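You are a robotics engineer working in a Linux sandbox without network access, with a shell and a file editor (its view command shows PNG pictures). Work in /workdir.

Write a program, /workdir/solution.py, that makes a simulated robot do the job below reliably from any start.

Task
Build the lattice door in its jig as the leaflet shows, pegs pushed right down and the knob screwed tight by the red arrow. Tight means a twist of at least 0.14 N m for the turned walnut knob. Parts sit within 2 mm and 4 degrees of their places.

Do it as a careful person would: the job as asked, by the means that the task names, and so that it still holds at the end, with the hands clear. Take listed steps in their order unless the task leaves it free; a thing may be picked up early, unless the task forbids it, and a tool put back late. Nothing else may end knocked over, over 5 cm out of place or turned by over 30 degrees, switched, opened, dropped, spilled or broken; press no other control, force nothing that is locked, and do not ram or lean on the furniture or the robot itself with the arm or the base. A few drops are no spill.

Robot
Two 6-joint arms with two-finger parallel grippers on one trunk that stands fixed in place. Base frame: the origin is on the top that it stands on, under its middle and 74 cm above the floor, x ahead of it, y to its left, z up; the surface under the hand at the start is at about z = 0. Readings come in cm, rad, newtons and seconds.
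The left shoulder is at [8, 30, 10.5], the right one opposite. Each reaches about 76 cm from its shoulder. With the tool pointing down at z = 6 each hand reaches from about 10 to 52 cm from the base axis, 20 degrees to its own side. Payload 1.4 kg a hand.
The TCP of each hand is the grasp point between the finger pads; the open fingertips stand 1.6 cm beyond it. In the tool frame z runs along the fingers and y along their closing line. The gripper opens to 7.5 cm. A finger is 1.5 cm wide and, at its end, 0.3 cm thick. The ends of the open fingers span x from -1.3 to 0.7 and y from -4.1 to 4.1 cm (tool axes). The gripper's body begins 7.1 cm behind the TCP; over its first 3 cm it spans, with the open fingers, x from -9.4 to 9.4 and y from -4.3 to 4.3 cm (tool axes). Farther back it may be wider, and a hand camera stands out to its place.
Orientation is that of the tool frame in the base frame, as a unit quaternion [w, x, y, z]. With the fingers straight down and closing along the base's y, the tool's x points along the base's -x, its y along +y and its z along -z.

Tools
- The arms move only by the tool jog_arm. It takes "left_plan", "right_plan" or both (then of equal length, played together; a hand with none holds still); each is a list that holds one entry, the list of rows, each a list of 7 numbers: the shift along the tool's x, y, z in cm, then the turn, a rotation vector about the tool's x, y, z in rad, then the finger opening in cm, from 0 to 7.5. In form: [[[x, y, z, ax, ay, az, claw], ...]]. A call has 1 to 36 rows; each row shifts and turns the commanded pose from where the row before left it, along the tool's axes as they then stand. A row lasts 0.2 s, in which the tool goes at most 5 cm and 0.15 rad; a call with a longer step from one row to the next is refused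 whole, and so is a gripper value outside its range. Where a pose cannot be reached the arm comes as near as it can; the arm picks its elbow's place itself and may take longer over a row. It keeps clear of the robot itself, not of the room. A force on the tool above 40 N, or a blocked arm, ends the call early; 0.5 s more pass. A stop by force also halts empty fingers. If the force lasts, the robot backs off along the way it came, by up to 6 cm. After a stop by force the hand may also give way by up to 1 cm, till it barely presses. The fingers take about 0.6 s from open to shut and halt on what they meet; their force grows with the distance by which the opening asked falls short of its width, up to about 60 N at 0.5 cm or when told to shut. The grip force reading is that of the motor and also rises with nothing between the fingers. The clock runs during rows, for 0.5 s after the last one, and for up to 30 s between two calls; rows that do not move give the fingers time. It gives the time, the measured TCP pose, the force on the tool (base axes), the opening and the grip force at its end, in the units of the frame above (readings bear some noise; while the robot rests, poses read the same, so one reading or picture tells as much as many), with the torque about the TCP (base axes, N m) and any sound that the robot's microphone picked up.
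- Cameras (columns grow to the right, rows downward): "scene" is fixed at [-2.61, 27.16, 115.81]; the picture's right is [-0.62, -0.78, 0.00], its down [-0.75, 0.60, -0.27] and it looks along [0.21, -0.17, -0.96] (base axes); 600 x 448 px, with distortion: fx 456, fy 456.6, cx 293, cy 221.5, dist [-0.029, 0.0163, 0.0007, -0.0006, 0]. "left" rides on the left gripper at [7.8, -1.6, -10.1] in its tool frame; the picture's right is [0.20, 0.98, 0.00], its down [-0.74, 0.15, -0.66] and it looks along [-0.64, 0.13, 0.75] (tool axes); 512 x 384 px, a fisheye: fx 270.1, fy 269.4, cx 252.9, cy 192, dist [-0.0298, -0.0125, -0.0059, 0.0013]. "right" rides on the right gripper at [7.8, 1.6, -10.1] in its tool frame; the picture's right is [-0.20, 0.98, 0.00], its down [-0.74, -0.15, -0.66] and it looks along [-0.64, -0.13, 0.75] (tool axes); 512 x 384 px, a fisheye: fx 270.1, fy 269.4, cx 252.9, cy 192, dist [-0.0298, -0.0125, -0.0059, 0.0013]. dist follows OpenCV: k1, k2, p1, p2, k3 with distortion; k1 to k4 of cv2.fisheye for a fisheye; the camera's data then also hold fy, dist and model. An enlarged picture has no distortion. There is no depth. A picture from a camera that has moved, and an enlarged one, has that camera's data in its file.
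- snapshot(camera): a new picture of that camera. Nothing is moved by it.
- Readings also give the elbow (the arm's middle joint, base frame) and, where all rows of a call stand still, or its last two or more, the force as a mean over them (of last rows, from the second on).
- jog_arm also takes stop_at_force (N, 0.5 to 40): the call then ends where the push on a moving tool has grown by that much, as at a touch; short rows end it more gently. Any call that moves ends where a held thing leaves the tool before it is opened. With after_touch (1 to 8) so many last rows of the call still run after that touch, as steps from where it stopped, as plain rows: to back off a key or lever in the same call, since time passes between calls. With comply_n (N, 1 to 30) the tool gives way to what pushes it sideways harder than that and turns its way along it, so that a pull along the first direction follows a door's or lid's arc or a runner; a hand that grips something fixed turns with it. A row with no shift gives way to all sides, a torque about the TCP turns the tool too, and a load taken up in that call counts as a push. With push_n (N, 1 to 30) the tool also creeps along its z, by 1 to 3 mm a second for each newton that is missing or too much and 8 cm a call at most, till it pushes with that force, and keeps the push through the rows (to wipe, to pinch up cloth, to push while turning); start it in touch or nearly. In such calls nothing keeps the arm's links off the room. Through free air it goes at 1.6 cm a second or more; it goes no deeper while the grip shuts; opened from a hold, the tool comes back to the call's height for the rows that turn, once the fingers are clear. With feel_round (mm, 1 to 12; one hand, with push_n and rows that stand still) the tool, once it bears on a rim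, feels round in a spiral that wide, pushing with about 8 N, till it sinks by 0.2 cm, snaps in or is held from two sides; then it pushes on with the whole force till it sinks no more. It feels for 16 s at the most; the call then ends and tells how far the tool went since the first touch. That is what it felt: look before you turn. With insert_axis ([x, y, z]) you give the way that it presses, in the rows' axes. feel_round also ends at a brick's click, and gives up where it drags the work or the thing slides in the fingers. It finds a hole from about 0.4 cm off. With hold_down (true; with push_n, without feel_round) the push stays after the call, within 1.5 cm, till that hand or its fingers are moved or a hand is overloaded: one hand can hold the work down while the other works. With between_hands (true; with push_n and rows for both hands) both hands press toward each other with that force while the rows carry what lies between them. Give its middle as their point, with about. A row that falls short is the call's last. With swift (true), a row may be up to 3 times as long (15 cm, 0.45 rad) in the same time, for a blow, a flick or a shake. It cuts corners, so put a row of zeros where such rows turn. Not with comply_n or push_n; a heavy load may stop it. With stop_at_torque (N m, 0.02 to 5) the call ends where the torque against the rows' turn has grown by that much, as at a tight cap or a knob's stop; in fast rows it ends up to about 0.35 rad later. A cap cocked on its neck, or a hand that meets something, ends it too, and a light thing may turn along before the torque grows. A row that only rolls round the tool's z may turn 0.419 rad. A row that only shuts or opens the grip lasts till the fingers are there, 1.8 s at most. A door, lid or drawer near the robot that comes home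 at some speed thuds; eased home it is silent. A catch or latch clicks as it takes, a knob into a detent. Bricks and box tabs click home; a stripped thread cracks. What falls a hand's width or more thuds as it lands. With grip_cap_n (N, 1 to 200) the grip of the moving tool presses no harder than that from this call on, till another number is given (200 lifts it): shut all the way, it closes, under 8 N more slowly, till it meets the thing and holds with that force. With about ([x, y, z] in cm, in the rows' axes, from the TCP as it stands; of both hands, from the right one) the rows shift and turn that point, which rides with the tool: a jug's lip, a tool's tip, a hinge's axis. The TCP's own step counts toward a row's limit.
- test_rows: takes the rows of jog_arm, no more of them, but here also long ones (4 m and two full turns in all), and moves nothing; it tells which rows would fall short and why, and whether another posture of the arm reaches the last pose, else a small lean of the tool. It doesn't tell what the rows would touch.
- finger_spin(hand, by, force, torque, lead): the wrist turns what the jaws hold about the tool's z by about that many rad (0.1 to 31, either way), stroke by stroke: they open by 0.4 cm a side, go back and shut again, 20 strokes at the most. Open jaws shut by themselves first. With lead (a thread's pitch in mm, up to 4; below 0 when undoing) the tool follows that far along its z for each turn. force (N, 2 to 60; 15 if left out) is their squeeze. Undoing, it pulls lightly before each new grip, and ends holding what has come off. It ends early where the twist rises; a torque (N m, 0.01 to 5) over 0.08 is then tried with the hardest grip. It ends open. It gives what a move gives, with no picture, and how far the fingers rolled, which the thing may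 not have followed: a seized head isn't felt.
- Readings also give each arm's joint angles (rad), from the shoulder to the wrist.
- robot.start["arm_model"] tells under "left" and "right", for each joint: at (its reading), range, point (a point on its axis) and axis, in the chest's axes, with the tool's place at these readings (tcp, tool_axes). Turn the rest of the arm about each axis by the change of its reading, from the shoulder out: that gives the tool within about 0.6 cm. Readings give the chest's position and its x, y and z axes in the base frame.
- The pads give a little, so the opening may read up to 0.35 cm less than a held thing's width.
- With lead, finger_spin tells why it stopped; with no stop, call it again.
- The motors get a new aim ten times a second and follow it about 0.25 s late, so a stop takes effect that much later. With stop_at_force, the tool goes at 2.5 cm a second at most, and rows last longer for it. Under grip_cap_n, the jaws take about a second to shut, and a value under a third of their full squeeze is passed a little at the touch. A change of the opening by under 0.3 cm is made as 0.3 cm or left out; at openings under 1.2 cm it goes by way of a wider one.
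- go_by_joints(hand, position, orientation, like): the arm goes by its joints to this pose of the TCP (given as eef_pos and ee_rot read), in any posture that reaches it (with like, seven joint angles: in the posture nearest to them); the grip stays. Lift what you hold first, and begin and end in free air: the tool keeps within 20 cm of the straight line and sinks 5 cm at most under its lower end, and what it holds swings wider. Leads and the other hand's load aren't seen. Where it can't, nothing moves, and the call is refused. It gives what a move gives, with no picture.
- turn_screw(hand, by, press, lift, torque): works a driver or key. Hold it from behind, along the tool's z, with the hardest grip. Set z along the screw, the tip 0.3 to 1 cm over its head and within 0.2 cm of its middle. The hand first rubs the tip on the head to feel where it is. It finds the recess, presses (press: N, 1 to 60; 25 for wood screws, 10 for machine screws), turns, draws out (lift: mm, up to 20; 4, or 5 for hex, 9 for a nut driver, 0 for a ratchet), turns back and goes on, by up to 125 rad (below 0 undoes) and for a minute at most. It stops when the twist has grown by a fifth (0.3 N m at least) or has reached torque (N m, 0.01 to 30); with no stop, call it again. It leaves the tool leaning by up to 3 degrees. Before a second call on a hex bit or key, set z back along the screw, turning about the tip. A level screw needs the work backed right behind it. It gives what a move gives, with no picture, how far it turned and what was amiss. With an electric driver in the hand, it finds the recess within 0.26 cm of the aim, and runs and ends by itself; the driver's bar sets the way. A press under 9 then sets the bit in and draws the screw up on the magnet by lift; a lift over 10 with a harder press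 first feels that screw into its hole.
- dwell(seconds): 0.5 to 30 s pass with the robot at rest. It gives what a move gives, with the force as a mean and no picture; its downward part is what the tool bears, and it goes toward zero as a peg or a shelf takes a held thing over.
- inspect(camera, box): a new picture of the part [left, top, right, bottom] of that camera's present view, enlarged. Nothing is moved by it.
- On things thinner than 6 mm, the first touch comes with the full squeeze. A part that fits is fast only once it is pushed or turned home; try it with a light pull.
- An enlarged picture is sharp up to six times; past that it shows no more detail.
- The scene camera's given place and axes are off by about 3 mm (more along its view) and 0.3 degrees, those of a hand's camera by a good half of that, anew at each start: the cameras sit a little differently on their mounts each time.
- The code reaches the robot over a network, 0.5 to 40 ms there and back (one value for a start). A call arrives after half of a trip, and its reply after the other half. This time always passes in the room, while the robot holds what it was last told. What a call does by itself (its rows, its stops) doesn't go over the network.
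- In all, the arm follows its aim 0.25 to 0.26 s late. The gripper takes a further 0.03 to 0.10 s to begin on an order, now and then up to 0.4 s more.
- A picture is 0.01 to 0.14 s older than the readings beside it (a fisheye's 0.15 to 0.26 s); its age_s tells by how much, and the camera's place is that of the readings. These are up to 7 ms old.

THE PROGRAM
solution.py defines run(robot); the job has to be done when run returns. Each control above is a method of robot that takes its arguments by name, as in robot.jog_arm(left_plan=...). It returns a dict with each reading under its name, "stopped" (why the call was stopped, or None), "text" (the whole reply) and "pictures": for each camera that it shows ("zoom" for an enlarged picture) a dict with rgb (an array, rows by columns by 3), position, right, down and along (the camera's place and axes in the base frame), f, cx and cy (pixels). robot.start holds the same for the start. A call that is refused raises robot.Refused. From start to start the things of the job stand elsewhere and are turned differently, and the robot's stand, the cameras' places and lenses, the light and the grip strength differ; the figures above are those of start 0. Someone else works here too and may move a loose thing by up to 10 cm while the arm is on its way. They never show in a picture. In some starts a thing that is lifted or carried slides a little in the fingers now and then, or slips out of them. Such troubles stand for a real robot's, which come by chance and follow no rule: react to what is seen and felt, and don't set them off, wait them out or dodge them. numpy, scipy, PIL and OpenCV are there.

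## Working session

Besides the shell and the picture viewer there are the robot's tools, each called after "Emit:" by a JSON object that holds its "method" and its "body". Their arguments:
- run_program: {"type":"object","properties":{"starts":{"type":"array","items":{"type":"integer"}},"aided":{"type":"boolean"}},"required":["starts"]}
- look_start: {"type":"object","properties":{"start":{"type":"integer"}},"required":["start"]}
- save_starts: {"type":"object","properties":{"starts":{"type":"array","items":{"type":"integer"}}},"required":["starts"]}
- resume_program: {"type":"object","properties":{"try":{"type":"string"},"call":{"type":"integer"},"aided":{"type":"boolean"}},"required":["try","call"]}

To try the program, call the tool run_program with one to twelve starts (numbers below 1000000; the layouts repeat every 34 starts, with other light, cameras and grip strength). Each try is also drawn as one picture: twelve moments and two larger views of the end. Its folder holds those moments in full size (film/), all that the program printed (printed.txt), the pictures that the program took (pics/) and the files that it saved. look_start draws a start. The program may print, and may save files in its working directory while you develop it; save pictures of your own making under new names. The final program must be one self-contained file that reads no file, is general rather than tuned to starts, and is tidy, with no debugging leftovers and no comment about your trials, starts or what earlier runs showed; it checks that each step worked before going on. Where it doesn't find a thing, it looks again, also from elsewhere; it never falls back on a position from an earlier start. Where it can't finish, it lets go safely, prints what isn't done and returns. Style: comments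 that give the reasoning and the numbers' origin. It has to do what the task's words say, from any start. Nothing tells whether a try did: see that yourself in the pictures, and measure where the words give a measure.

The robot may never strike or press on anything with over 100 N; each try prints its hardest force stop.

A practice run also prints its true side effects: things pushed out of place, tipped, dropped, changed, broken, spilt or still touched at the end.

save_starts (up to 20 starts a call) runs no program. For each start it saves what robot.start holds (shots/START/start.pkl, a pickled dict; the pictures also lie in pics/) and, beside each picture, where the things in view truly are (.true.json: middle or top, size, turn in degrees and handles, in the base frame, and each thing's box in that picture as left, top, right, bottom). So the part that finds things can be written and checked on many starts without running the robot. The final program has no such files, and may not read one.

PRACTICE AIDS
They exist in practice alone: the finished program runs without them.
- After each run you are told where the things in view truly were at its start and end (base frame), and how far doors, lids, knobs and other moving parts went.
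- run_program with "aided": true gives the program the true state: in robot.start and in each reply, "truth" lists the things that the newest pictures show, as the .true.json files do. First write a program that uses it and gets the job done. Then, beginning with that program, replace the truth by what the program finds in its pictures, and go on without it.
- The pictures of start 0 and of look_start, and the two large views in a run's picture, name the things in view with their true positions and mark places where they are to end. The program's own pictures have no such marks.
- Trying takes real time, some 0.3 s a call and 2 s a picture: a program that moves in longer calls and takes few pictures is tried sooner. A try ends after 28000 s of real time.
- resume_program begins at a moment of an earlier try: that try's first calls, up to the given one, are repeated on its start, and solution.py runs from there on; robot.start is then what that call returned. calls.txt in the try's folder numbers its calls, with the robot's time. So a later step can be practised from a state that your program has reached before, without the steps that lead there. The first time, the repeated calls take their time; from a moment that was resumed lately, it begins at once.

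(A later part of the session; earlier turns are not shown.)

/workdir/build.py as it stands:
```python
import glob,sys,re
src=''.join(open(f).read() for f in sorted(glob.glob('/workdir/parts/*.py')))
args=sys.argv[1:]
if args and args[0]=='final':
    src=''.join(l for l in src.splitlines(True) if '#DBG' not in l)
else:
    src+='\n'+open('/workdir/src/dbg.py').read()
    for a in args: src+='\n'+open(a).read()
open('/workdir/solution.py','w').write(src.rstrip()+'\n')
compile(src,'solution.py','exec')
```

```bash
cd /workdir; awk '($1+0>=1170 && $1+0<=1400)' runs/045_start50/log.txt | cut -c1-170 | head -120; python3 build.py final; python3 src/names.py; awk 'length>120' solution.py | wc -l; wc solution.py
```

```text
1170   align 0.58 1621 [-0.132 -0.036 -0.021] [0.002 0.002 0.003 0.028 0.031 0.017]
1172   side 0.61 1601 [-0.017 -0.012  0.004] eye [0.125 0.662 0.739]
1172   hold 0.65 111 [-0.106  0.     0.021  0.16   0.01   0.037] sd [0.012 0.012 0.014 0.194 0.225 0.188]
1172   hold 0.67 244 [-0.    -0.005  0.008 -0.181 -0.048 -0.035] sd [0.011 0.005 0.008 0.234 0.09  0.06 ]
1172    seen  [-1.   0.3  2.7] far [0.1 3.1] roll 0.3
1175          [-0.1  0.4  2.7] far [0.8 2.9] roll 0.0
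1177   align 0.64 1610 [0.074 0.048 0.005] [0.001 0.002 0.002 0.026 0.027 0.013]
1178   side 0.66 1586 [ 0.02  -0.019  0.017] eye [0.122 0.655 0.746]
1178   hold 0.63 107 [ 0.109  0.001 -0.035  0.133  0.088  0.063] sd [0.012 0.012 0.015 0.195 0.235 0.191]
1178   hold 0.66 242 [-0.006  0.005 -0.004 -0.102 -0.064 -0.061] sd [0.007 0.005 0.008 0.232 0.091 0.06 ]
1178    seen  [0.4 0.  3.2] far [-0.2  3.2] roll -0.2
1181          [0.3 0.3 3.3] far [-0.1  3.4] roll -0.2
1183   align 0.62 1620 [ 0.011 -0.05  -0.008] [0.001 0.002 0.002 0.025 0.028 0.014]
1185   side 0.65 1592 [-0.009 -0.007 -0.01 ] eye [0.125 0.654 0.746]
1185   hold 0.63 106 [-0.002 -0.001 -0.034  0.116  0.002  0.04 ] sd [0.011 0.012 0.015 0.194 0.233 0.189]
1185   hold 0.66 247 [ 0.003  0.007 -0.008 -0.096 -0.061 -0.056] sd [0.007 0.005 0.008 0.232 0.09  0.059]
1185    seen  [0.3 0.7 3.5] far [0.2 3.7] roll -0.3
1188          [0.2 0.3 3.7] far [-0.4  3.7] roll -0.0
1190   align 0.63 1622 [ 0.009 -0.    -0.007] [0.001 0.002 0.002 0.026 0.028 0.014]
1191   side 0.65 1592 [0.034 0.012 0.003] eye [0.125 0.655 0.745]
1191   hold 0.61 110 [ 0.011 -0.001  0.026  0.121  0.063 -0.004] sd [0.013 0.012 0.015 0.194 0.233 0.191]
1191   hold 0.67 243 [-0.008 -0.002  0.004 -0.198 -0.048 -0.049] sd [0.007 0.005 0.008 0.237 0.09  0.06 ]
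1191    seen  [0.4 0.6 3.4] far [-0.   3.2] roll -0.0
1195          [0.1 1.1 3.3] far [0.4 3.1] roll -0.1
1197   align 0.63 1627 [-0.003  0.025  0.025] [0.002 0.002 0.002 0.025 0.031 0.015]
1198   side 0.63 1597 [ 0.011  0.023 -0.006] eye [0.123 0.655 0.745]
1198   hold 0.63 104 [-0.012 -0.003 -0.008  0.079  0.043 -0.021] sd [0.013 0.012 0.015 0.195 0.229 0.188]
1198   hold 0.66 247 [ 0.008  0.007 -0.006 -0.115 -0.01   0.002] sd [0.007 0.005 0.008 0.231 0.089 0.059]
1198    seen  [0.2 0.8 3.9] far [0.4 3.3] roll -0.1
1202          [0.6 0.5 3.6] far [0.2 3.2] roll 0.1
1204   align 0.64 1622 [ 0.028 -0.004  0.011] [0.001 0.002 0.002 0.025 0.028 0.014]
1205   side 0.64 1600 [ 0.003 -0.001 -0.005] eye [0.126 0.658 0.743]
1205   hold 0.63 110 [ 0.003 -0.001 -0.001  0.088  0.075  0.021] sd [0.012 0.012 0.014 0.194 0.229 0.19 ]
1205   hold 0.66 252 [ 0.001  0.    -0.002 -0.034 -0.035 -0.036] sd [0.007 0.005 0.008 0.23  0.089 0.06 ]
1205    seen  [0.3 0.7 3.5] far [0.3 3.4] roll -0.0
1209          [0.3 0.6 3.5] far [-0.2  3.5] roll 0.2
1211          [ 0.7 -0.4 25.2] far [-0.2 24. ] roll 0.2
1211   attempt 2 [ 1 -1  1] [-0.474  0.28  -0.338  0.5    0.232 -0.237]
1213   align 0.66 2160 [ 0.075 -0.006  0.027] [0.002 0.002 0.002 0.022 0.024 0.011]
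1214   side 0.64 1839 [ 0.009 -0.005 -0.004] eye [0.126 0.693 0.71 ]
1214   hold 0.65 145 [ 0.009 -0.002  0.012  0.064  0.046 -0.017] sd [0.008 0.011 0.013 0.194 0.194 0.181]
1214   hold 0.67 286 [-0.005  0.004 -0.002 -0.232  0.061  0.053] sd [0.006 0.005 0.007 0.21  0.077 0.058]
1217   align 0.65 2444 [0.009 0.043 0.058] [0.002 0.002 0.002 0.019 0.021 0.011]
1217   hold 0.70 142 [-0.003 -0.001  0.013  0.272 -0.041  0.056] sd [0.008 0.006 0.027 0.262 0.17  0.061]
1218    above [-2.  -2.1 14.3] far [-2.2 19.8] roll 19.8
1219          [-2.1 -1.8  9.3] far [-2.8 14.1] roll 20.0
1220          [ 2.5 -0.5  9.5] far [-2.1 12.4] roll 20.2
1221          [ 2.4 -0.5 10.2] far [-2.4  9.8] roll 20.3
1223          [ 2.7  1.5 10.4] far [1.1 8.3] roll 20.1
1225          [ 2.6  1.9 10.3] far [1.7 7.8] roll 0.6
1226          [ 0.3 -0.1  2.5] far [0.2 2.4] roll 0.5
1228   align 0.62 1628 [-0.069  0.016  0.102] [0.002 0.002 0.003 0.027 0.03  0.016]
1230   side 0.63 1602 [-0.041  0.003 -0.014] eye [0.124 0.661 0.74 ]
1230   hold 0.65 109 [-0.044 -0.001  0.012  0.096  0.02  -0.011] sd [0.013 0.012 0.014 0.194 0.227 0.191]
1230   hold 0.66 247 [ 0.042 -0.005  0.008 -0.286 -0.033 -0.019] sd [0.008 0.005 0.008 0.233 0.089 0.061]
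1230    seen  [-0.5  0.1  3.2] far [-0.2  3. ] roll 0.6
1232          [ 0.7 -0.1  3.6] far [-0.7  2.3] roll 0.7
1234   align 0.60 1632 [-0.067 -0.043  0.028] [0.002 0.002 0.003 0.027 0.03  0.016]
1236   side 0.60 1605 [-0.034 -0.001 -0.01 ] eye [0.125 0.668 0.733]
1236   hold 0.66 118 [-0.091 -0.     0.023  0.137 -0.004  0.046] sd [0.011 0.012 0.014 0.193 0.22  0.189]
1236   hold 0.68 249 [ 0.004 -0.006  0.009 -0.135 -0.023 -0.01 ] sd [0.01  0.005 0.008 0.227 0.087 0.061]
1236    seen  [0.8 0.4 3.3] far [-0.3  2.1] roll 0.9
1239          [-0.5  0.5  2.8] far [0.1 2.8] roll 0.4
1241   align 0.67 1611 [ 0.104 -0.016 -0.002] [0.001 0.002 0.002 0.024 0.026 0.012]
1243   side 0.66 1583 [ 0.021 -0.008  0.001] eye [0.119 0.659 0.743]
1243   hold 0.61 114 [ 0.121  0.    -0.03   0.127  0.077  0.06 ] sd [0.012 0.012 0.014 0.194 0.232 0.192]
1243   hold 0.66 248 [-0.017  0.005 -0.005 -0.12  -0.048 -0.048] sd [0.01  0.005 0.008 0.232 0.091 0.06 ]
1243    seen  [-0.6  0.6  2.9] far [0.2 3.2] roll 0.1
1247          [ 1.1 -0.2  3.3] far [-0.4  2.6] roll 0.5
1249   align 0.58 1708 [-0.118 -0.026  0.047] [0.002 0.002 0.003 0.027 0.03  0.016]
1250   side 0.57 1605 [-0.033 -0.003 -0.004] eye [0.125 0.665 0.736]
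1250   hold 0.65 108 [-0.141  0.     0.027  0.144  0.115  0.022] sd [0.013 0.012 0.014 0.195 0.225 0.19 ]
1250   hold 0.67 244 [ 0.001 -0.006  0.008 -0.141 -0.069 -0.068] sd [0.01  0.006 0.008 0.234 0.09  0.061]
1250    seen  [1.2 0.2 3.2] far [-0.3  2.3] roll 0.6
1254          [-0.2  0.6  3. ] far [0.4 2.6] roll 0.6
1255   align 0.68 1610 [ 0.096  0.003 -0.021] [0.001 0.002 0.002 0.024 0.027 0.012]
1257   side 0.66 1592 [ 0.03  -0.002  0.007] eye [0.117 0.66  0.742]
1257   hold 0.64 112 [ 0.168 -0.001 -0.039  0.137 -0.117  0.052] sd [0.011 0.012 0.014 0.194 0.229 0.189]
1257   hold 0.66 251 [-0.004  0.008 -0.008 -0.11  -0.042 -0.035] sd [0.009 0.005 0.008 0.229 0.09  0.059]
1257    seen  [-0.8  0.6  3.1] far [0.2 3.1] roll 0.2
1260          [0.7 0.3 3.4] far [0.1 2.5] roll 0.3
1262   align 0.58 1704 [-0.1    0.004  0.012] [0.002 0.002 0.003 0.027 0.031 0.016]
1263   side 0.57 1607 [-0.036 -0.001  0.004] eye [0.128 0.663 0.738]
1263   hold 0.67 108 [-0.159 -0.001  0.012  0.131  0.204  0.009] sd [0.012 0.012 0.014 0.194 0.225 0.189]
1263   hold 0.68 246 [ 0.    -0.001  0.003 -0.15  -0.045 -0.042] sd [0.011 0.006 0.008 0.235 0.09  0.06 ]
1263    seen  [1.2 0.5 3.5] far [0.1 2.3] roll 0.5
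1266          [-0.4  0.9  3.4] far [1.  2.5] roll 0.4
1268   align 0.59 1622 [0.081 0.042 0.019] [0.002 0.002 0.003 0.028 0.032 0.017]
1269   side 0.64 1593 [0.011 0.019 0.009] eye [0.121 0.657 0.744]
1269   hold 0.62 111 [ 0.116 -0.003 -0.019  0.1   -0.089 -0.025] sd [0.012 0.012 0.015 0.194 0.23  0.19 ]
1269   hold 0.66 252 [ 0.008  0.008 -0.007 -0.148 -0.009  0.005] sd [0.007 0.005 0.008 0.227 0.09  0.059]
1269    seen  [-0.3  0.4  3.7] far [0.7 3.1] roll 0.0
1273          [1.  0.2 4. ] far [0.2 2.5] roll 0.5
1276   align 0.59 1633 [-0.118 -0.024  0.036] [0.002 0.002 0.003 0.028 0.032 0.017]
1277   side 0.57 1606 [-0.036  0.009 -0.007] eye [0.128 0.666 0.735]
1277   hold 0.66 108 [-0.14  -0.002  0.016  0.118  0.008 -0.034] sd [0.012 0.012 0.014 0.194 0.222 0.188]
1277   hold 0.67 247 [-0.    -0.001  0.002 -0.153  0.012  0.026] sd [0.011 0.005 0.008 0.227 0.089 0.059]
1277    seen  [1.2 0.5 3.9] far [0.4 2.5] roll 0.7
1281          [1.3 0.7 4.1] far [0.9 2.6] roll 0.5
1283          [-0.8 -0.1 23.2] far [ 0.1 24.6] roll 0.3
1283   attempt 3 [-1 -1  1] [-0.436  0.23  -0.366  0.66   0.074 -0.268]
1285   align 0.58 2112 [0.043 0.009 0.012] [0.002 0.002 0.003 0.026 0.03  0.014]
1286   side 0.59 1828 [-0.033  0.004 -0.014] eye [0.12  0.694 0.71 ]
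1286   hold 0.63 148 [ 0.084 -0.002  0.02   0.103 -0.041 -0.009] sd [0.009 0.011 0.013 0.194 0.196 0.183]
1286   hold 0.66 287 [ 0.002 -0.     0.001 -0.101  0.024  0.024] sd [0.007 0.005 0.007 0.212 0.079 0.06 ]
1289   align 0.55 2435 [-0.079  0.035  0.084] [0.002 0.003 0.003 0.023 0.027 0.014]
1289   hold 0.71 141 [ 0.049 -0.     0.006  0.339 -0.042  0.053] sd [0.008 0.006 0.027 0.265 0.17  0.06 ]
1290    above [-1.3 -2.  16.2] far [-1.6 22.1] roll 19.9
1291          [-4.  -1.4  7.3] far [-3.  13.5] roll 20.2
1292          [ 2.9 -0.4  8.9] far [-3.3 11.5] roll 20.3
1294          [ 2.9 -0.3 10.7] far [-2.9 10. ] roll 20.3
1295          [ 2.3  2.3 10. ] far [1.4 8.9] roll 20.0
1297          [1.3 2.2 6.6] far [1.7 4.8] roll 0.9
1298          [-0.4 -0.2  2.5] far [-0.3  1.8] roll 0.4
1300   align 0.60 1630 [-0.06  -0.069  0.088] [0.002 0.002 0.003 0.028 0.031 0.016]
1302   side 0.60 1598 [-0.017 -0.004 -0.018] eye [0.116 0.665 0.737]
1302   hold 0.66 117 [-0.066 -0.     0.001  0.097  0.148  0.021] sd [0.011 0.012 0.014 0.193 0.219 0.189]
1302   hold 0.67 250 [ 0.001 -0.005  0.01  -0.372 -0.04  -0.048] sd [0.01  0.005 0.008 0.228 0.086 0.06 ]
1302    seen  [-0.5  0.   3.2] far [0.4 2.6] roll 0.8
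1304          [1.1 0.1 2.8] far [0.2 2. ] roll 0.6
unused globals {'finger_shape', 'MAT'}
unused attrs set() unused methods {'__init__'}
lines 2743 long 0 120
0
  2743  19974 148980 solution.py
```

```bash
cd /workdir; awk '($1+0>=1060 && $1+0<=1170)' runs/045_start50/log.txt | cut -c1-190 | head -70; echo ......;  awk '($1+0>=1345 && $1+0<=1460)' runs/045_start50/log.txt | cut -c1-190 | head -70
```

```text
1060          [-0.   0.3 -0.2] far [-0.3  0.1] roll 0.2
1068   refit long bar 0.72 320 [ 0.236  0.823 -0.011] [0.065 0.023]
1068   refit long bar 0.83 267 [-0.002  0.733 -0.037] [0.064 0.018]
1068   review 0.82 478 1 [[-0.4, 0.2, -0.1], [-0.4, -0.5, -0.2]]
1068   refit short bar 0.86 318 [-0.713 -0.045 -0.355] [0.097 0.015]
1069 CARRY short bar right cost 0.3 +z [ 15.429 -62.673   0.6  ] None  spare 2.0  
1071   sight 0.66 341 [-0.305  0.078  0.118 -0.054 -0.088  0.067] arm [ 0.014 -0.007 -0.101] ends (np.False_, array([0.03, 0.49]), array([41, 17]))
1072   slid [(0.66, np.float64(-0.22))]
1074   sight 0.70 354 [ 0.     0.037  0.066 -0.115 -0.284  0.178] arm [-0.004 -0.026 -0.055] ends (np.True_, array([0.39, 0.38]), array([43, 19]))
1076   grasp miss [-0.16  -0.004 -0.018 -0.032 -0.278  0.166] sag [-0.651  0.456 -0.415] 0.0
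1076   width 0.43 0.5 51.0
1078   hold 0.61 145 [-0.134 -0.046 -0.134 -0.05  -0.574  0.2  ] sd [0.009 0.012 0.071 0.282 0.809 0.14 ]
1082   watched True
1082   attempt 0 [ 1 -1  1] [0. 0. 0. 0. 0. 0.]
1084   align 0.69 2311 [ 0.006 -0.006  0.137] [0.002 0.003 0.002 0.021 0.023 0.01 ]
1085   side 0.65 1990 [-0.046 -0.077  0.081] eye [0.127 0.71  0.692]
1085   hold 0.67 144 [ 0.014  0.001 -0.391  0.056 -1.419  0.019] sd [0.009 0.011 0.012 0.195 0.174 0.178]
1085   hold 0.69 287 [-0.008  0.047 -0.037 -0.593 -0.128 -0.164] sd [0.006 0.005 0.006 0.205 0.07  0.057]
1089   align 0.66 2370 [ 0.076 -0.042  0.056] [0.002 0.002 0.002 0.019 0.021 0.01 ]
1089   hold 0.71 142 [ 0.001  0.004  0.013  0.061 -0.047 -0.032] sd [0.008 0.007 0.027 0.262 0.169 0.06 ]
1089    above [-1.2 -2.3 14.6] far [-2.6 18.7] roll 19.9
1090          [-0.8 -2.3 10.1] far [-3.1 15.2] roll 20.1
1092          [ 3.  -1.7 10. ] far [-4.2 13.2] roll 20.4
1094          [ 2.6 -1.7  9.3] far [-4.   9.7] roll 20.5
1095          [2.3 1.4 9. ] far [1.3 8.2] roll 20.2
1098          [2.6 1.5 6.9] far [1.4 6.3] roll 0.6
1099          [ 1.2 -0.5  3.2] far [-0.3  3.5] roll 0.5
1101   align 0.61 1645 [-0.127 -0.051  0.126] [0.002 0.002 0.003 0.027 0.03  0.016]
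1103   side 0.63 1620 [-0.123  0.024 -0.066] eye [0.119 0.669 0.734]
1103   hold 0.66 109 [-0.067 -0.002  0.011  0.085 -0.051 -0.018] sd [0.012 0.012 0.014 0.194 0.221 0.19 ]
1103   hold 0.67 242 [ 0.005 -0.006  0.011 -0.306 -0.06  -0.051] sd [0.011 0.006 0.008 0.234 0.088 0.06 ]
1103    seen  [0.5 0.4 4.3] far [-0.4  4.4] roll 0.7
1106          [0.6 0.4 4.3] far [0.2 3.7] roll 0.3
1107   align 0.61 1627 [0.01  0.008 0.025] [0.002 0.002 0.003 0.026 0.029 0.016]
1109   side 0.63 1605 [-0.034  0.003 -0.004] eye [0.124 0.664 0.738]
1109   hold 0.66 109 [ 0.011 -0.001 -0.001  0.12  -0.065  0.024] sd [0.011 0.012 0.014 0.194 0.223 0.188]
1109   hold 0.67 241 [ 0.003  0.001 -0.001 -0.117 -0.026  0.001] sd [0.01  0.006 0.008 0.231 0.091 0.061]
1109    seen  [0.4 0.  4.6] far [-0.   3.8] roll 0.2
1112          [-0.5 -0.1  4.2] far [-0.   4.8] roll 0.1
1115          [ 1.5 -0.4  4.8] far [-0.1  4.5] roll 0.2
1118          [-1.3  0.1  3.6] far [0.5 4.6] roll 0.2
1122          [ 1.7 -0.5  4.6] far [-0.3  4.4] roll 0.3
1125          [-0.9 -0.2  3.7] far [0.5 4.8] roll 0.2
1129          [1.7 0.  4.6] far [0.7 4.1] roll 0.1
1134          [-0.1 -0.1  3.5] far [0.4 3.8] roll 0.3
1135          [-0.2 -0.4 23. ] far [-0.3 24.9] roll 0.2
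1135   attempt 1 [-1 -1  1] [-0.484  0.374 -0.284  0.641  0.369 -0.31 ]
1137   align 0.59 2128 [ 0.054 -0.003  0.081] [0.002 0.002 0.003 0.025 0.029 0.014]
1139   side 0.61 1826 [-0.013 -0.007 -0.003] eye [0.118 0.694 0.71 ]
1139   hold 0.64 143 [ 0.005 -0.003  0.009  0.088  0.082 -0.03 ] sd [0.009 0.011 0.013 0.194 0.196 0.183]
1139   hold 0.65 285 [ 0.001  0.004 -0.001 -0.215 -0.037 -0.045] sd [0.008 0.005 0.007 0.211 0.079 0.059]
1142   align 0.57 2399 [-0.04   0.05   0.138] [0.002 0.003 0.003 0.022 0.025 0.014]
1142   hold 0.68 141 [ 0.043  0.018  0.027  0.354 -0.062  0.144] sd [0.009 0.007 0.027 0.267 0.17  0.061]
1143    above [-1.3 -1.8 15.3] far [-2.4 20.4] roll 20.2
1144          [-1.8 -2.1 12. ] far [-2.4 17.7] roll 20.2
1144          [-1.9 -1.7 11.7] far [-2.1 17.4] roll 20.2
1145          [-2.  -1.7 11.3] far [-2.4 17.1] roll 20.2
1147          [ 2.9 -0.1  8.8] far [-2.3 11.9] roll 20.0
1148          [ 2.2 -0.2 11.5] far [-2.6 11.6] roll 20.1
1152          [ 1.6  1.3 11.3] far [ 0.9 10.6] roll 19.7
1154          [1.1 1.6 7.1] far [1.4 5.7] roll 0.4
1155          [-0.9 -0.3  3.7] far [-0.5  3.1] roll 0.2
1157   align 0.60 1713 [-0.092 -0.073  0.09 ] [0.002 0.002 0.003 0.028 0.03  0.016]
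1159   side 0.60 1618 [-0.016 -0.005 -0.007] eye [0.115 0.668 0.736]
1159   hold 0.64 120 [-0.11  -0.002  0.088  0.107  0.147 -0.006] sd [0.011 0.011 0.014 0.193 0.22  0.19 ]
1159   hold 0.66 254 [ 0.002 -0.019  0.024 -0.328 -0.042 -0.052] sd [0.01  0.006 0.008 0.233 0.087 0.063]
1159    seen  [-0.8 -0.1  3.6] far [0.6 2.5] roll 0.7
1162          [ 0.7 -0.3  2.4] far [0.1 2. ] roll 0.3
1163   align 0.67 1620 [ 0.111 -0.013  0.03 ] [0.001 0.002 0.002 0.024 0.026 0.012]
1165   side 0.66 1586 [ 0.029 -0.031  0.014] eye [0.12  0.659 0.742]
......
1345   align 0.64 1633 [ 0.025 -0.015  0.008] [0.001 0.002 0.002 0.024 0.03  0.015]
1346   side 0.63 1600 [0.014 0.    0.003] eye [0.124 0.664 0.737]
1346   hold 0.65 112 [-0.006 -0.002 -0.007  0.098  0.023 -0.007] sd [0.011 0.012 0.014 0.194 0.223 0.189]
1346   hold 0.67 254 [ 0.006  0.006 -0.004 -0.2   -0.     0.004] sd [0.007 0.005 0.008 0.225 0.088 0.059]
1346    seen  [0.3 0.7 3.4] far [0.3 3.5] roll 0.6
1350          [0.1 0.6 3.6] far [0.1 3.7] roll 0.5
1351          [ 1.1  0.5 24.8] far [ 0.2 23.1] roll 0.5
1351 TROUBLE the short bar does not go in
1358   hold 0.66 142 [-0.023  0.024  0.042  0.26  -1.192 -0.109] sd [0.017 0.012 0.072 0.303 1.201 0.198]
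1359   set down [ 0.012 -0.125  0.682  0.267  0.078  0.211]
1366   bearings right 1 [-0.133 -0.108  0.084]
1370 id [18.438 -0.197  0.6  ] 2 [('short', '+z', 1329, (802, 613, 0.3, 0.4)), ('short', '+z', 1289, (595, 808, 0.4, 0.3)), ('short', '-z', 1270, (749, 607, 0.3, 0.4)), ('short', '-z', 1224,
1370    round short bar [906 836 836 906]
1370 [0, 0, 0, 0, 2, 4, 0, 1] bra+z(13,-24,0.6) bra+z(13,-13,0.6) bra+z(21,-72,0.6) kno+z(9,-47,1.2) bra+z(48,-37,0.6) sho+z(62,-57,0.6) sho+z(19,0,0.6)
1394 CARRY short bar right cost 0.5 +z [18.621  0.164  0.6  ] None  spare 2.0  
1396   sight 0.72 411 [ 0.128 -0.057  0.071  0.961 -0.034  0.055] arm [-0.008  0.003 -0.113] ends (np.True_, array([0.54, 0.75]), array([41, 16]))
1398   sight 0.76 393 [-0.025  0.013  0.041  0.274  0.032 -0.049] arm [ 0.018 -0.007 -0.057] ends (np.True_, array([0.59, 0.81]), array([44, 18]))
1399   grasp miss [-0.147 -0.016 -0.04   0.046 -0.127 -0.005] sag [-0.522  0.344 -0.585] 0.0
1400   width 0.43 0.5 51.0
1402   hold 0.68 146 [ 0.051 -0.017 -0.048 -0.286 -0.214 -0.161] sd [0.009 0.011 0.065 0.29  0.787 0.14 ]
1403   SYNC right False [-0.336 -0.374 -0.528  0.517 -0.437 -0.272]
1406   watched True
1406   attempt 0 [ 1 -1  1] [0. 0. 0. 0. 0. 0.]
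1408   align 0.65 2325 [ 0.006 -0.031  0.151] [0.002 0.003 0.003 0.022 0.026 0.012]
1410   side 0.63 1988 [-0.007 -0.061  0.016] eye [0.132 0.701 0.701]
1410   hold 0.68 154 [ 0.037 -0.003 -0.083  0.071  0.682  0.013] sd [0.009 0.011 0.012 0.194 0.186 0.181]
1410   hold 0.69 302 [-0.02   0.018 -0.016 -0.456  0.186  0.202] sd [0.006 0.005 0.007 0.209 0.073 0.056]
1413   align 0.63 2468 [0.038 0.043 0.117] [0.002 0.003 0.003 0.02  0.022 0.012]
1413   hold 0.69 148 [-0.012 -0.     0.013  0.253 -0.059  0.003] sd [0.008 0.006 0.028 0.268 0.168 0.059]
1413    above [-2.1 -2.6 15.5] far [-2.4 20.3] roll 20.1
1414          [-2.6 -1.4  8.2] far [-1.6 14.1] roll 20.0
1415          [ 2.4 -0.6  7.7] far [-2.6 11.9] roll 20.5
1417          [ 2.4 -0.4  9. ] far [-2.5 10.2] roll 20.4
1418          [2.3 1.4 9.8] far [-0.6  9.1] roll 20.2
1420          [2.4 1.7 5.9] far [1.5 4.4] roll 0.6
1421          [1.5 0.1 4.5] far [0.2 3.9] roll 0.4
1424          [-0.2  0.2 -0.7] far [-0.1  0.3] roll -0.0
1426   align 0.65 1758 [0.017 0.002 0.07 ] [0.001 0.002 0.002 0.023 0.027 0.013]
1427   side 0.65 1578 [-0.063 -0.005  0.005] eye [0.12  0.649 0.751]
1427   hold 0.71 127 [ 0.016 -0.001 -0.03   0.125  0.253 -0.001] sd [0.012 0.011 0.014 0.192 0.225 0.189]
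1427   hold 0.72 259 [-0.005  0.001  0.002 -0.431 -0.028 -0.017] sd [0.007 0.005 0.008 0.223 0.084 0.058]
1427    seen  [-0.2  0.  -0.3] far [-0.2  1.3] roll 0.2
1429          [-0.4 -0.4 -0.3] far [-0.4  0.9] roll 0.2
1436   refit peg 0.00 0 [-0.645 -0.227  0.   ] False
1436   refit short bar 0.68 442 [-0.554 -0.386 -0.132] [0.079 0.015]
1436   review 0.71 222 1 [[0.1, -1.0, -1.4], [0.1, -0.7, -1.2]]
1436   refit short bar 0.72 153 [-0.758 -0.228 -0.193] [0.098 0.023]
1437 CARRY short bar right cost 3.0 +z [ 62.442 -57.233   0.6  ] [ 10.253 -62.009   0.6  ]  spare 2.0  
1440   sight 0.79 463 [-0.354  0.139 -0.082 -0.14  -0.093  0.239] arm [-0.    -0.005  0.559] ends (np.True_, array([0.55, 0.75]), array([127, 261]))
1441   sight 0.77 401 [-0.029  0.023 -0.016 -0.101 -0.019  0.048] arm [-0.016  0.014  0.058] ends (np.True_, array([0.47, 0.73]), array([141, 350]))
1442   grasp miss [ 0.004 -0.012  0.062 -0.035 -0.009 -0.041] sag [-0.109 -0.083 -0.185] 0.0
1442   width 0.41 0.5 50.5
1444   hold 0.58 104 [-0.035 -0.041  0.062 -0.697  0.08   0.458] sd [0.023 0.009 0.036 0.136 0.103 0.146]
1447   hold 0.48 100 [-0.045  0.017  0.048 -0.073 -0.114  0.296] sd [0.028 0.012 0.045 0.177 0.142 0.186]
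1448   set down [-0.579 -0.182  0.583 -0.728  1.775 -0.693]
1449 CARRY short bar right cost 0.3 +z [ 10.199 -62.614   0.6  ] None  spare 2.0  
1451   sight 0.70 390 [ 0.176 -0.067  0.052  0.29   0.078 -0.513] arm [-0.007 -0.008 -0.062] ends (np.True_, array([0.42, 0.82]), array([16, 41]))
1453   sight 0.73 415 [ 0.008 -0.03   0.03   0.157  0.201  0.158] arm [-0.023  0.004 -0.029] ends (np.True_, array([0.37, 0.71]), array([18, 45]))
1454   grasp miss [-0.022 -0.076 -0.221  0.189 -0.167  0.089] sag [ 0.254  0.077 -0.861] 0.0
1455   width 0.43 0.5 50.9
1456   hold 0.74 144 [ 0.031 -0.036 -0.136 -0.528 -0.884  0.326] sd [0.01  0.01  0.061 0.261 0.761 0.134]
```

```bash
cd /workdir; cat parts/60_handling.py
```

```text
# ------------------------------------------------------------------------------- taking and putting down

HOVER = 4.0  # height over a grip from which a hand takes its last look and comes down
SPARES = (2.0, 1.0, 0.55)  # by how much the fingers open wider than a part: amply, or else more narrowly
STEEP = -0.58  # the tool's z has to point down this much, or the palm meets the bench


def stance(arm, room, kind, where, grip, spare):
    """The tool's pose in which this arm has that grip on a part at this pose, with room to open; or None."""
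    tools, options = where @ kind.twins @ grip.tool, []
    for tool in tools[tools[:, 2, 2] < STEEP]:
        q = arm.reach(tool, 0.12)
        above = None if q is None else arm.reach(raised(tool, HOVER), 0.1)
        if above is not None:
            options.append((0.2 * abs(q[5]) - min(slack(q), 0.5), tool, q, above))
    for _, tool, q, above in sorted(options, key=lambda option: option[0]):
        openings = (min(grip.width + share * spare, 7.8) for share in (1.3, 0.6, 0))
        if all(room.clearance(arm.spheres(q, opening, False)) > -0.05 for opening in openings):
            if arm.allowed(q) and arm.allowed(above):
                return tool
    return None


def close_ups(bench, arm, kind, where):
    """A view of the part as far as it lies ahead of the fingers, and for a long part a nearer one too."""
    points = carried(inv(arm.tool) @ where, kind.spheres)[:, :3]
    xs, views = points[:, 0], []
    for far in (30, 5)[:1 + (kind.half[0] > 5)]:
        ahead = points[(xs > min(-2.5, xs.max() - 3)) & (xs < max(far, xs.min() + 4))]
        views.append(bench.view(arm, np.vstack([apply(arm.tool, ahead + 2 * way) for way in (X, Y, -X, -Y)])))
    return views


def ends_show(kind, fit):
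    """A part that has been shifted along its length fits its long edges just as well, and maybe a notch too. So
    the outline across the end that is best in view has to show, and the other if it is over 25 px long."""
    lengths, agreed = np.zeros((2, 2))
    for trace in fit.traces:
        rows = kind.shape.rows[trace.row]
        across = trace.length * trace.outline * (np.abs(unit(rows[:, 3:6])[:, 0]) < 0.8)
        ends = across * (np.outer((-1, 1), rows[:, 0]) > kind.half[0] - 0.25)
        lengths, agreed = lengths + ends.sum(axis=1), agreed + ends @ trace.agreed
    fit.ends = np.round(agreed / (lengths + 1e-9), 2), lengths.astype(int)  #DBG
    return np.all(agreed >= 0.12 * lengths * (lengths >= min(lengths.max(), 25)))


def slid(views, kind, where, others):
    """Few edges tell where a part lies along its length, so a fit may miss that; try it at one place after another."""
    starts = [where @ pose(along * X) for along in np.arange(-1.5, 1.6, 0.25)]
    doubt = [0.1, 0.02, 0.02, 0.005, 0.002, 0.002]
    fits = [match(views, [(kind.shape, start)], start, doubt, others) for start in starts]
    found = [(fit.score, fit.motion @ start) for fit, start in zip(fits, starts) if fit.sound and ends_show(kind, fit)]
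    log("  slid", [(round(s, 2), round((inv(where) @ w)[0, 3], 2)) for s, w in found])  #DBG
    return max(found, key=lambda entry: entry[0], default=(0, None))[1]


def sight(bench, arm, thing, doubt):
    """Fit a loose part anew; someone may have moved it. If it has not gone far, it still rests on the same ground,
    so it tells the hand's height too."""
    kind, others = thing.kind, bench.bodies(-0.25) + [(t.kind.shape, t.pose, -0.05) for t in bench.loose]
    views = close_ups(bench, arm, kind, thing.pose) + [bench.view(arm) for _ in range(int(kind.half[0] > 5))]
    before = arm.tool  #DBG
    # Near the bases, the two arms disagree by up to 1 cm, and a fit does not find a small part from so far off.
    for offset in (0 * X, X, -X, Y, -Y)[:1 + 4 * kind.round]:
        start = shifted(thing.pose, 0.8 * offset)
        fit = arm.locate(views, [(kind.shape, start)], others, looseness(arm, thing, doubt))
        if fit:
            break
    if offset.any(): log("  OFFSET", offset, bool(fit))  #DBG
    dump("sight", views[0], fit)  #DBG
    if fit: log("  sight %.2f %d" % (fit.score, fit.support), deg(untwist(inv(thing.pose) @ fit.motion @ thing.pose)), "arm", (arm.tool - before)[:3, 3], "ends", kind.round or (ends_show(kind, fit), *fit.ends))  #DBG
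    moved = fit and fit.motion @ start
    doubted = len(bench.failures(thing.place, 0.7)) > 2  # and found here each time
    if fit and kind.round:  # its turn about its own axis does not show
        moved[:3, :3] = swung(thing.pose[:3, 2], moved[:3, 2]) @ thing.pose[:3, :3]
    elif fit and not (ends_show(kind, fit) or doubted):
        moved = slid(views, kind, moved, others)
    limits = [1.5, 1.5 if kind.round else 1, 1] + [math.pi if doubted else 0.4] * 3
    if moved is None or np.any(np.abs(untwist(inv(thing.pose) @ moved)) > limits):
        raise Trouble(f"the {kind.name} is not where it was")
    thing.pose = moved


def squared(kind, hold):
    """A hold as the shut pads leave it: the part midway between them, and square to them."""
    axes = hold[:3, :3]
    if kind.round:
        now, then = axes[:, 2], unit(axes[:, 2] * [1, 0, 1])
    else:
        now = axes[:, np.abs(axes[1]).argmax()]
        then = np.sign(now[1]) * Y
    square = pose(1.1 * Z, swung(now, then)) @ pose(-1.1 * Z) @ hold
    return shifted(square, -square[1, 3] * Y)


def measure_hold(bench, arm, views=None, doubt=1.0):
    """Fit the held part. It may have slid or tipped between the pads, but hardly in any other way."""
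    kind, tool = arm.load, arm.tool
    views = views or close_ups(bench, arm, kind, tool @ arm.hold)
    fit = match(views, [(kind.shape, tool @ arm.hold)], tool @ pose(1.1 * Z),
                np.multiply([0.12, 0.04, 0.1, 0.012, 0.03, 0.012], doubt), bench.bodies(-0.03))
    for view in views: dump("hold", view, fit)  #DBG
    hold = inv(tool) @ fit.motion @ tool @ arm.hold
    log("  hold %.2f %d" % (fit.score, fit.support), deg(untwist(pose(-1.1 * Z) @ hold @ inv(arm.hold) @ pose(1.1 * Z))), "sd", fit.covariance is not None and deg(np.sqrt(np.diag(fit.covariance))))  #DBG
    if not fit.sound:
        return False
    arm.hold = hold
    return True


def come_down(bench, arm, thing, grasp):
    """From the hover, come down by sight till the tool has the pose grasp in a part's frame."""
    sight(bench, arm, thing, 0.4)
    arm.steer(raised(thing.pose @ grasp, 1.7))
    sight(bench, arm, thing, 0.1)
    for height in (0.6, 0):
        arm.steer(raised(thing.pose @ grasp, height))
    if gap(arm.tool, thing.pose @ grasp)[0] > 0.5:
        log("  miss", (arm.tool - thing.pose @ grasp)[:3, 3], arm.lag)  #DBG
        raise Trouble(f"the fingers met something beside the {thing.kind.name}")


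def close_on(bench, arm, thing, grip, grasp, press=0.0):
    """Come down on a part and shut. With press, the hand is aimed that much lower, so that fingertips that should
    skim the ground surely do."""
    come_down(bench, arm, thing, grasp)
    arm.settle(thing.pose @ grasp, 0.08, 3)
    log("  grasp miss", deg(untwist(inv(thing.pose @ grasp) @ arm.tool)), "sag", (arm.aim - arm.read)[:3, 3], press)  #DBG
    if press:
        arm.glide([shifted(thing.pose @ grasp, -press * Z)])
    arm.play(opening=0, rest=2, grip_cap_n=200)
    width = (grip.after or grip).width
    log("  width", arm.width, width, arm.reply[arm.name + "_finger_force"])  #DBG
    # The pads give, so the opening reads a little under the part's width.
    if not max(0.15, width - 0.4) < arm.width < width + 0.1:
        arm.play(opening=grip.width + SPARES[1], rest=2)
        raise Trouble(f"the fingers did not get the {thing.kind.name} squarely")
    arm.load, arm.hold = thing.kind, squared(thing.kind, inv(arm.tool) @ thing.pose)


def take(bench, arm, thing, grip, spare):
    """Pick a loose part up, and learn how it sits in the fingers. If that fails, its place needs a look."""
    kind = thing.kind
    tool = stance(arm, bench.room(arm, thing, parked=True), kind, thing.pose, grip, spare)
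    tips, underside = ((spheres @ [0, 0, 1, -1]).min() for spheres in (
        carried(tool, hand_spheres(grip.width + spare)), carried(thing.pose, kind.spheres)))
    bench.misses.append((thing.place, tool))
    bench.travel(arm, raised(tool, HOVER), grip.width + spare)
    bench.loose.remove(thing)
    bench.hints.append(thing.place)
    close_on(bench, arm, thing, grip, inv(thing.pose) @ tool, 0.3 * (tips < underside + 0.15 and kind is not KNOB))
    arm.rise(HOVER + 0.5)
    seen = measure_hold(bench, arm, doubt=3 if grip.after else 1) or measure_hold(bench, arm, doubt=3)
    if not seen and kind is not PEG:  # the fingers may hide a peg
        raise Trouble(f"the {kind.name} is not to be seen in the fingers")
    bench.hints.pop()
    bench.misses = [miss for miss in bench.misses if np.linalg.norm(miss[0] - bench.misses[-1][0]) > 2]


def shove(bench, arm, thing, start, behind, end):
    """Push a part along with the shut fingertips, through these poses in its frame. They give up once they trail
    by 2.5 cm, which takes about 7 N. The part then needs a look."""
    bench.misses.append((thing.place, thing.pose @ start))
    bench.travel(arm, raised(thing.pose @ start, HOVER), 0)
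    bench.loose.remove(thing)
    bench.hints.append(thing.place)
    come_down(bench, arm, thing, start)
    for goal in thing.pose @ np.array([behind] + line(behind, end, 1)):
        arm.glide([goal])
        log("  shove", (arm.tool - goal)[:3, 3], arm.reply[arm.name + "_wrist_force"])  #DBG
        if gap(arm.tool, goal)[0] > 2.5:
            break
    arm.move(arm.tool @ inv(end) @ blend(end, start, 0.1))
    arm.rise(HOVER + 1)


def let_go(arm, spare):
    """Open the fingers and draw them out."""
    arm.load = arm.hold = None
    arm.play(opening=arm.width + spare + 0.1, rest=2)
    arm.rise(HOVER + 0.5)


def carry_over(bench, arm, grip, where, height=HOVER):
    """Carry the held part to above this pose, which it then has in place of any twin."""
    kind = arm.load
    tool = stance(arm, bench.room(arm, parked=True), kind, where, grip, SPARES[2])
    if tool is None:
        raise Trouble(f"there is no room to put the {kind.name} down")
    arm.hold = min(arm.hold @ kind.twins, key=lambda hold: gap(tool @ hold, where)[1])
    bench.travel(arm, shifted(where, height * Z) @ inv(arm.hold))


def set_down(bench, arm, grip, where):
    """Put the held part on the mat. The arm is soft, so aiming 0.2 cm too low just makes sure of the touch."""
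    carry_over(bench, arm, grip, where)
    measure_hold(bench, arm, doubt=1.5)
    for height in (1.5, 0.4, -0.2):
        arm.steer(shifted(where, height * Z) @ inv(arm.hold))
    log("  set down", deg(untwist(inv(where) @ arm.tool @ arm.hold)))  #DBG
    if (arm.tool @ arm.hold - where)[2, 3] > 0.9:
        bench.misses.append((where[:3, 3], arm.tool))
        bench.hints.append(where[:3, 3])
        raise Trouble(f"something lies under the {arm.load.name}")
    bench.loose.append(Thing(arm.load, shifted(where, (arm.tool @ arm.hold - where)[:3, 3] * [1, 1, 0])))
    let_go(arm, SPARES[0])


def hand_over(bench, giver, held, where, grip):
    """Let the other hand take the held part over in the air, with that grip."""
    kind, taker = giver.load, bench.other(giver)
    carry_over(bench, giver, held, where, 0)
    measure_hold(bench, giver, doubt=1.5)
    thing, room = Thing(kind, giver.tool @ giver.hold), bench.room(taker)
    room.spheres = giver.spheres(giver.q, loaded=False) + [0, 0, 0, 0.2]
    tool = stance(taker, room, kind, thing.pose, grip, SPARES[0])
    if tool is None:
        raise Trouble(f"the {kind.name} has slid too far to be handed over")
    hover = inverse(taker.base, taker.aim_for(raised(tool, HOVER)))
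    taker.swing(bench.route(taker, hover, bench.room(taker)), grip.width + SPARES[0])
    close_on(bench, taker, thing, grip, inv(thing.pose) @ tool)
    let_go(giver, SPARES[0])
    bench.park(giver)
    if not measure_hold(bench, taker, doubt=2):
        raise Trouble(f"the {kind.name} is not to be seen in the fingers")
```

```bash
cd /workdir; rm -rf tmp/parts_051; cp -r parts tmp/parts_051; python3 build.py final; grep -n "log(\|dump(\|DBG\|open(" solution.py | head; sed -n '/^def reseat_rail/,/^def insert/p' solution.py; md5sum solution.py
```

```text
406:# Materials as log(R/G), log(G/B) with their scatter, and the range of log(G) about that of lit plywood.
428:    return np.log(rgb + np.float32(14)) @ np.array([[1, 0, 0], [-1, 1, 1], [0, -1, 0]], np.float32)
435:        self.offset, self.gain, self.doubt = np.array([0, 0, math.log(150)], np.float32), 1.0, 2.0
def reseat_rail(bench, arm, slot):
    """A peg that is rocked in can tip its rail and swing the other end onto the stile's shoulder, which hardly shows
    from above. So the peg for that end, still in the fingers, first pushes it outward, lightly enough to leave a
    seated rail as it is. After a setback it pushes inward before that, in case the end lies on the jig's stop."""
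    rail, x, y, _ = slot.guides[0]
    if not bench.setbacks and not any(other.kind is PEG and other.guides[0][0] is rail for other in bench.placed):
        return
    middle = apply(bench.jig, (0.7 * x, y, BOARD + 0.9 + PEG.half[2]))  # with its foot clear of the pane and the stop
    outward, axes = np.sign(y) * bench.jig[:3, 1], (arm.tool @ arm.hold)[:3, :3]
    for way in [-outward] * bool(bench.setbacks) + [outward]:
        touch = pose(middle - (RAIL.half[1] + PEG.half[0]) * way, axes) @ inv(arm.hold)
        start = shifted(touch, -1.6 * way)
        if all(arm.reach(goal, 0.02) is not None for goal in (shifted(start, 3 * Z), start, touch)):
            arm.steer(shifted(start, 3 * Z))
            align(bench, arm, False)
            for height in (1, 0):
                arm.steer(shifted(start, height * Z))
            goals = line(start, touch, 0.15) + [touch] * 4
            arm.glide(goals, [(arm.hold[:3, 3], force * way) for force in np.linspace(0, 1.6, len(goals))])
            arm.glide([start, shifted(start, 3 * Z)])
            bench.placed[rail].pose = slot_pose(bench, rail)


def insert(bench, arm, slot, grip):
7002bec32439d917d24e253e054a86bb  solution.py
```

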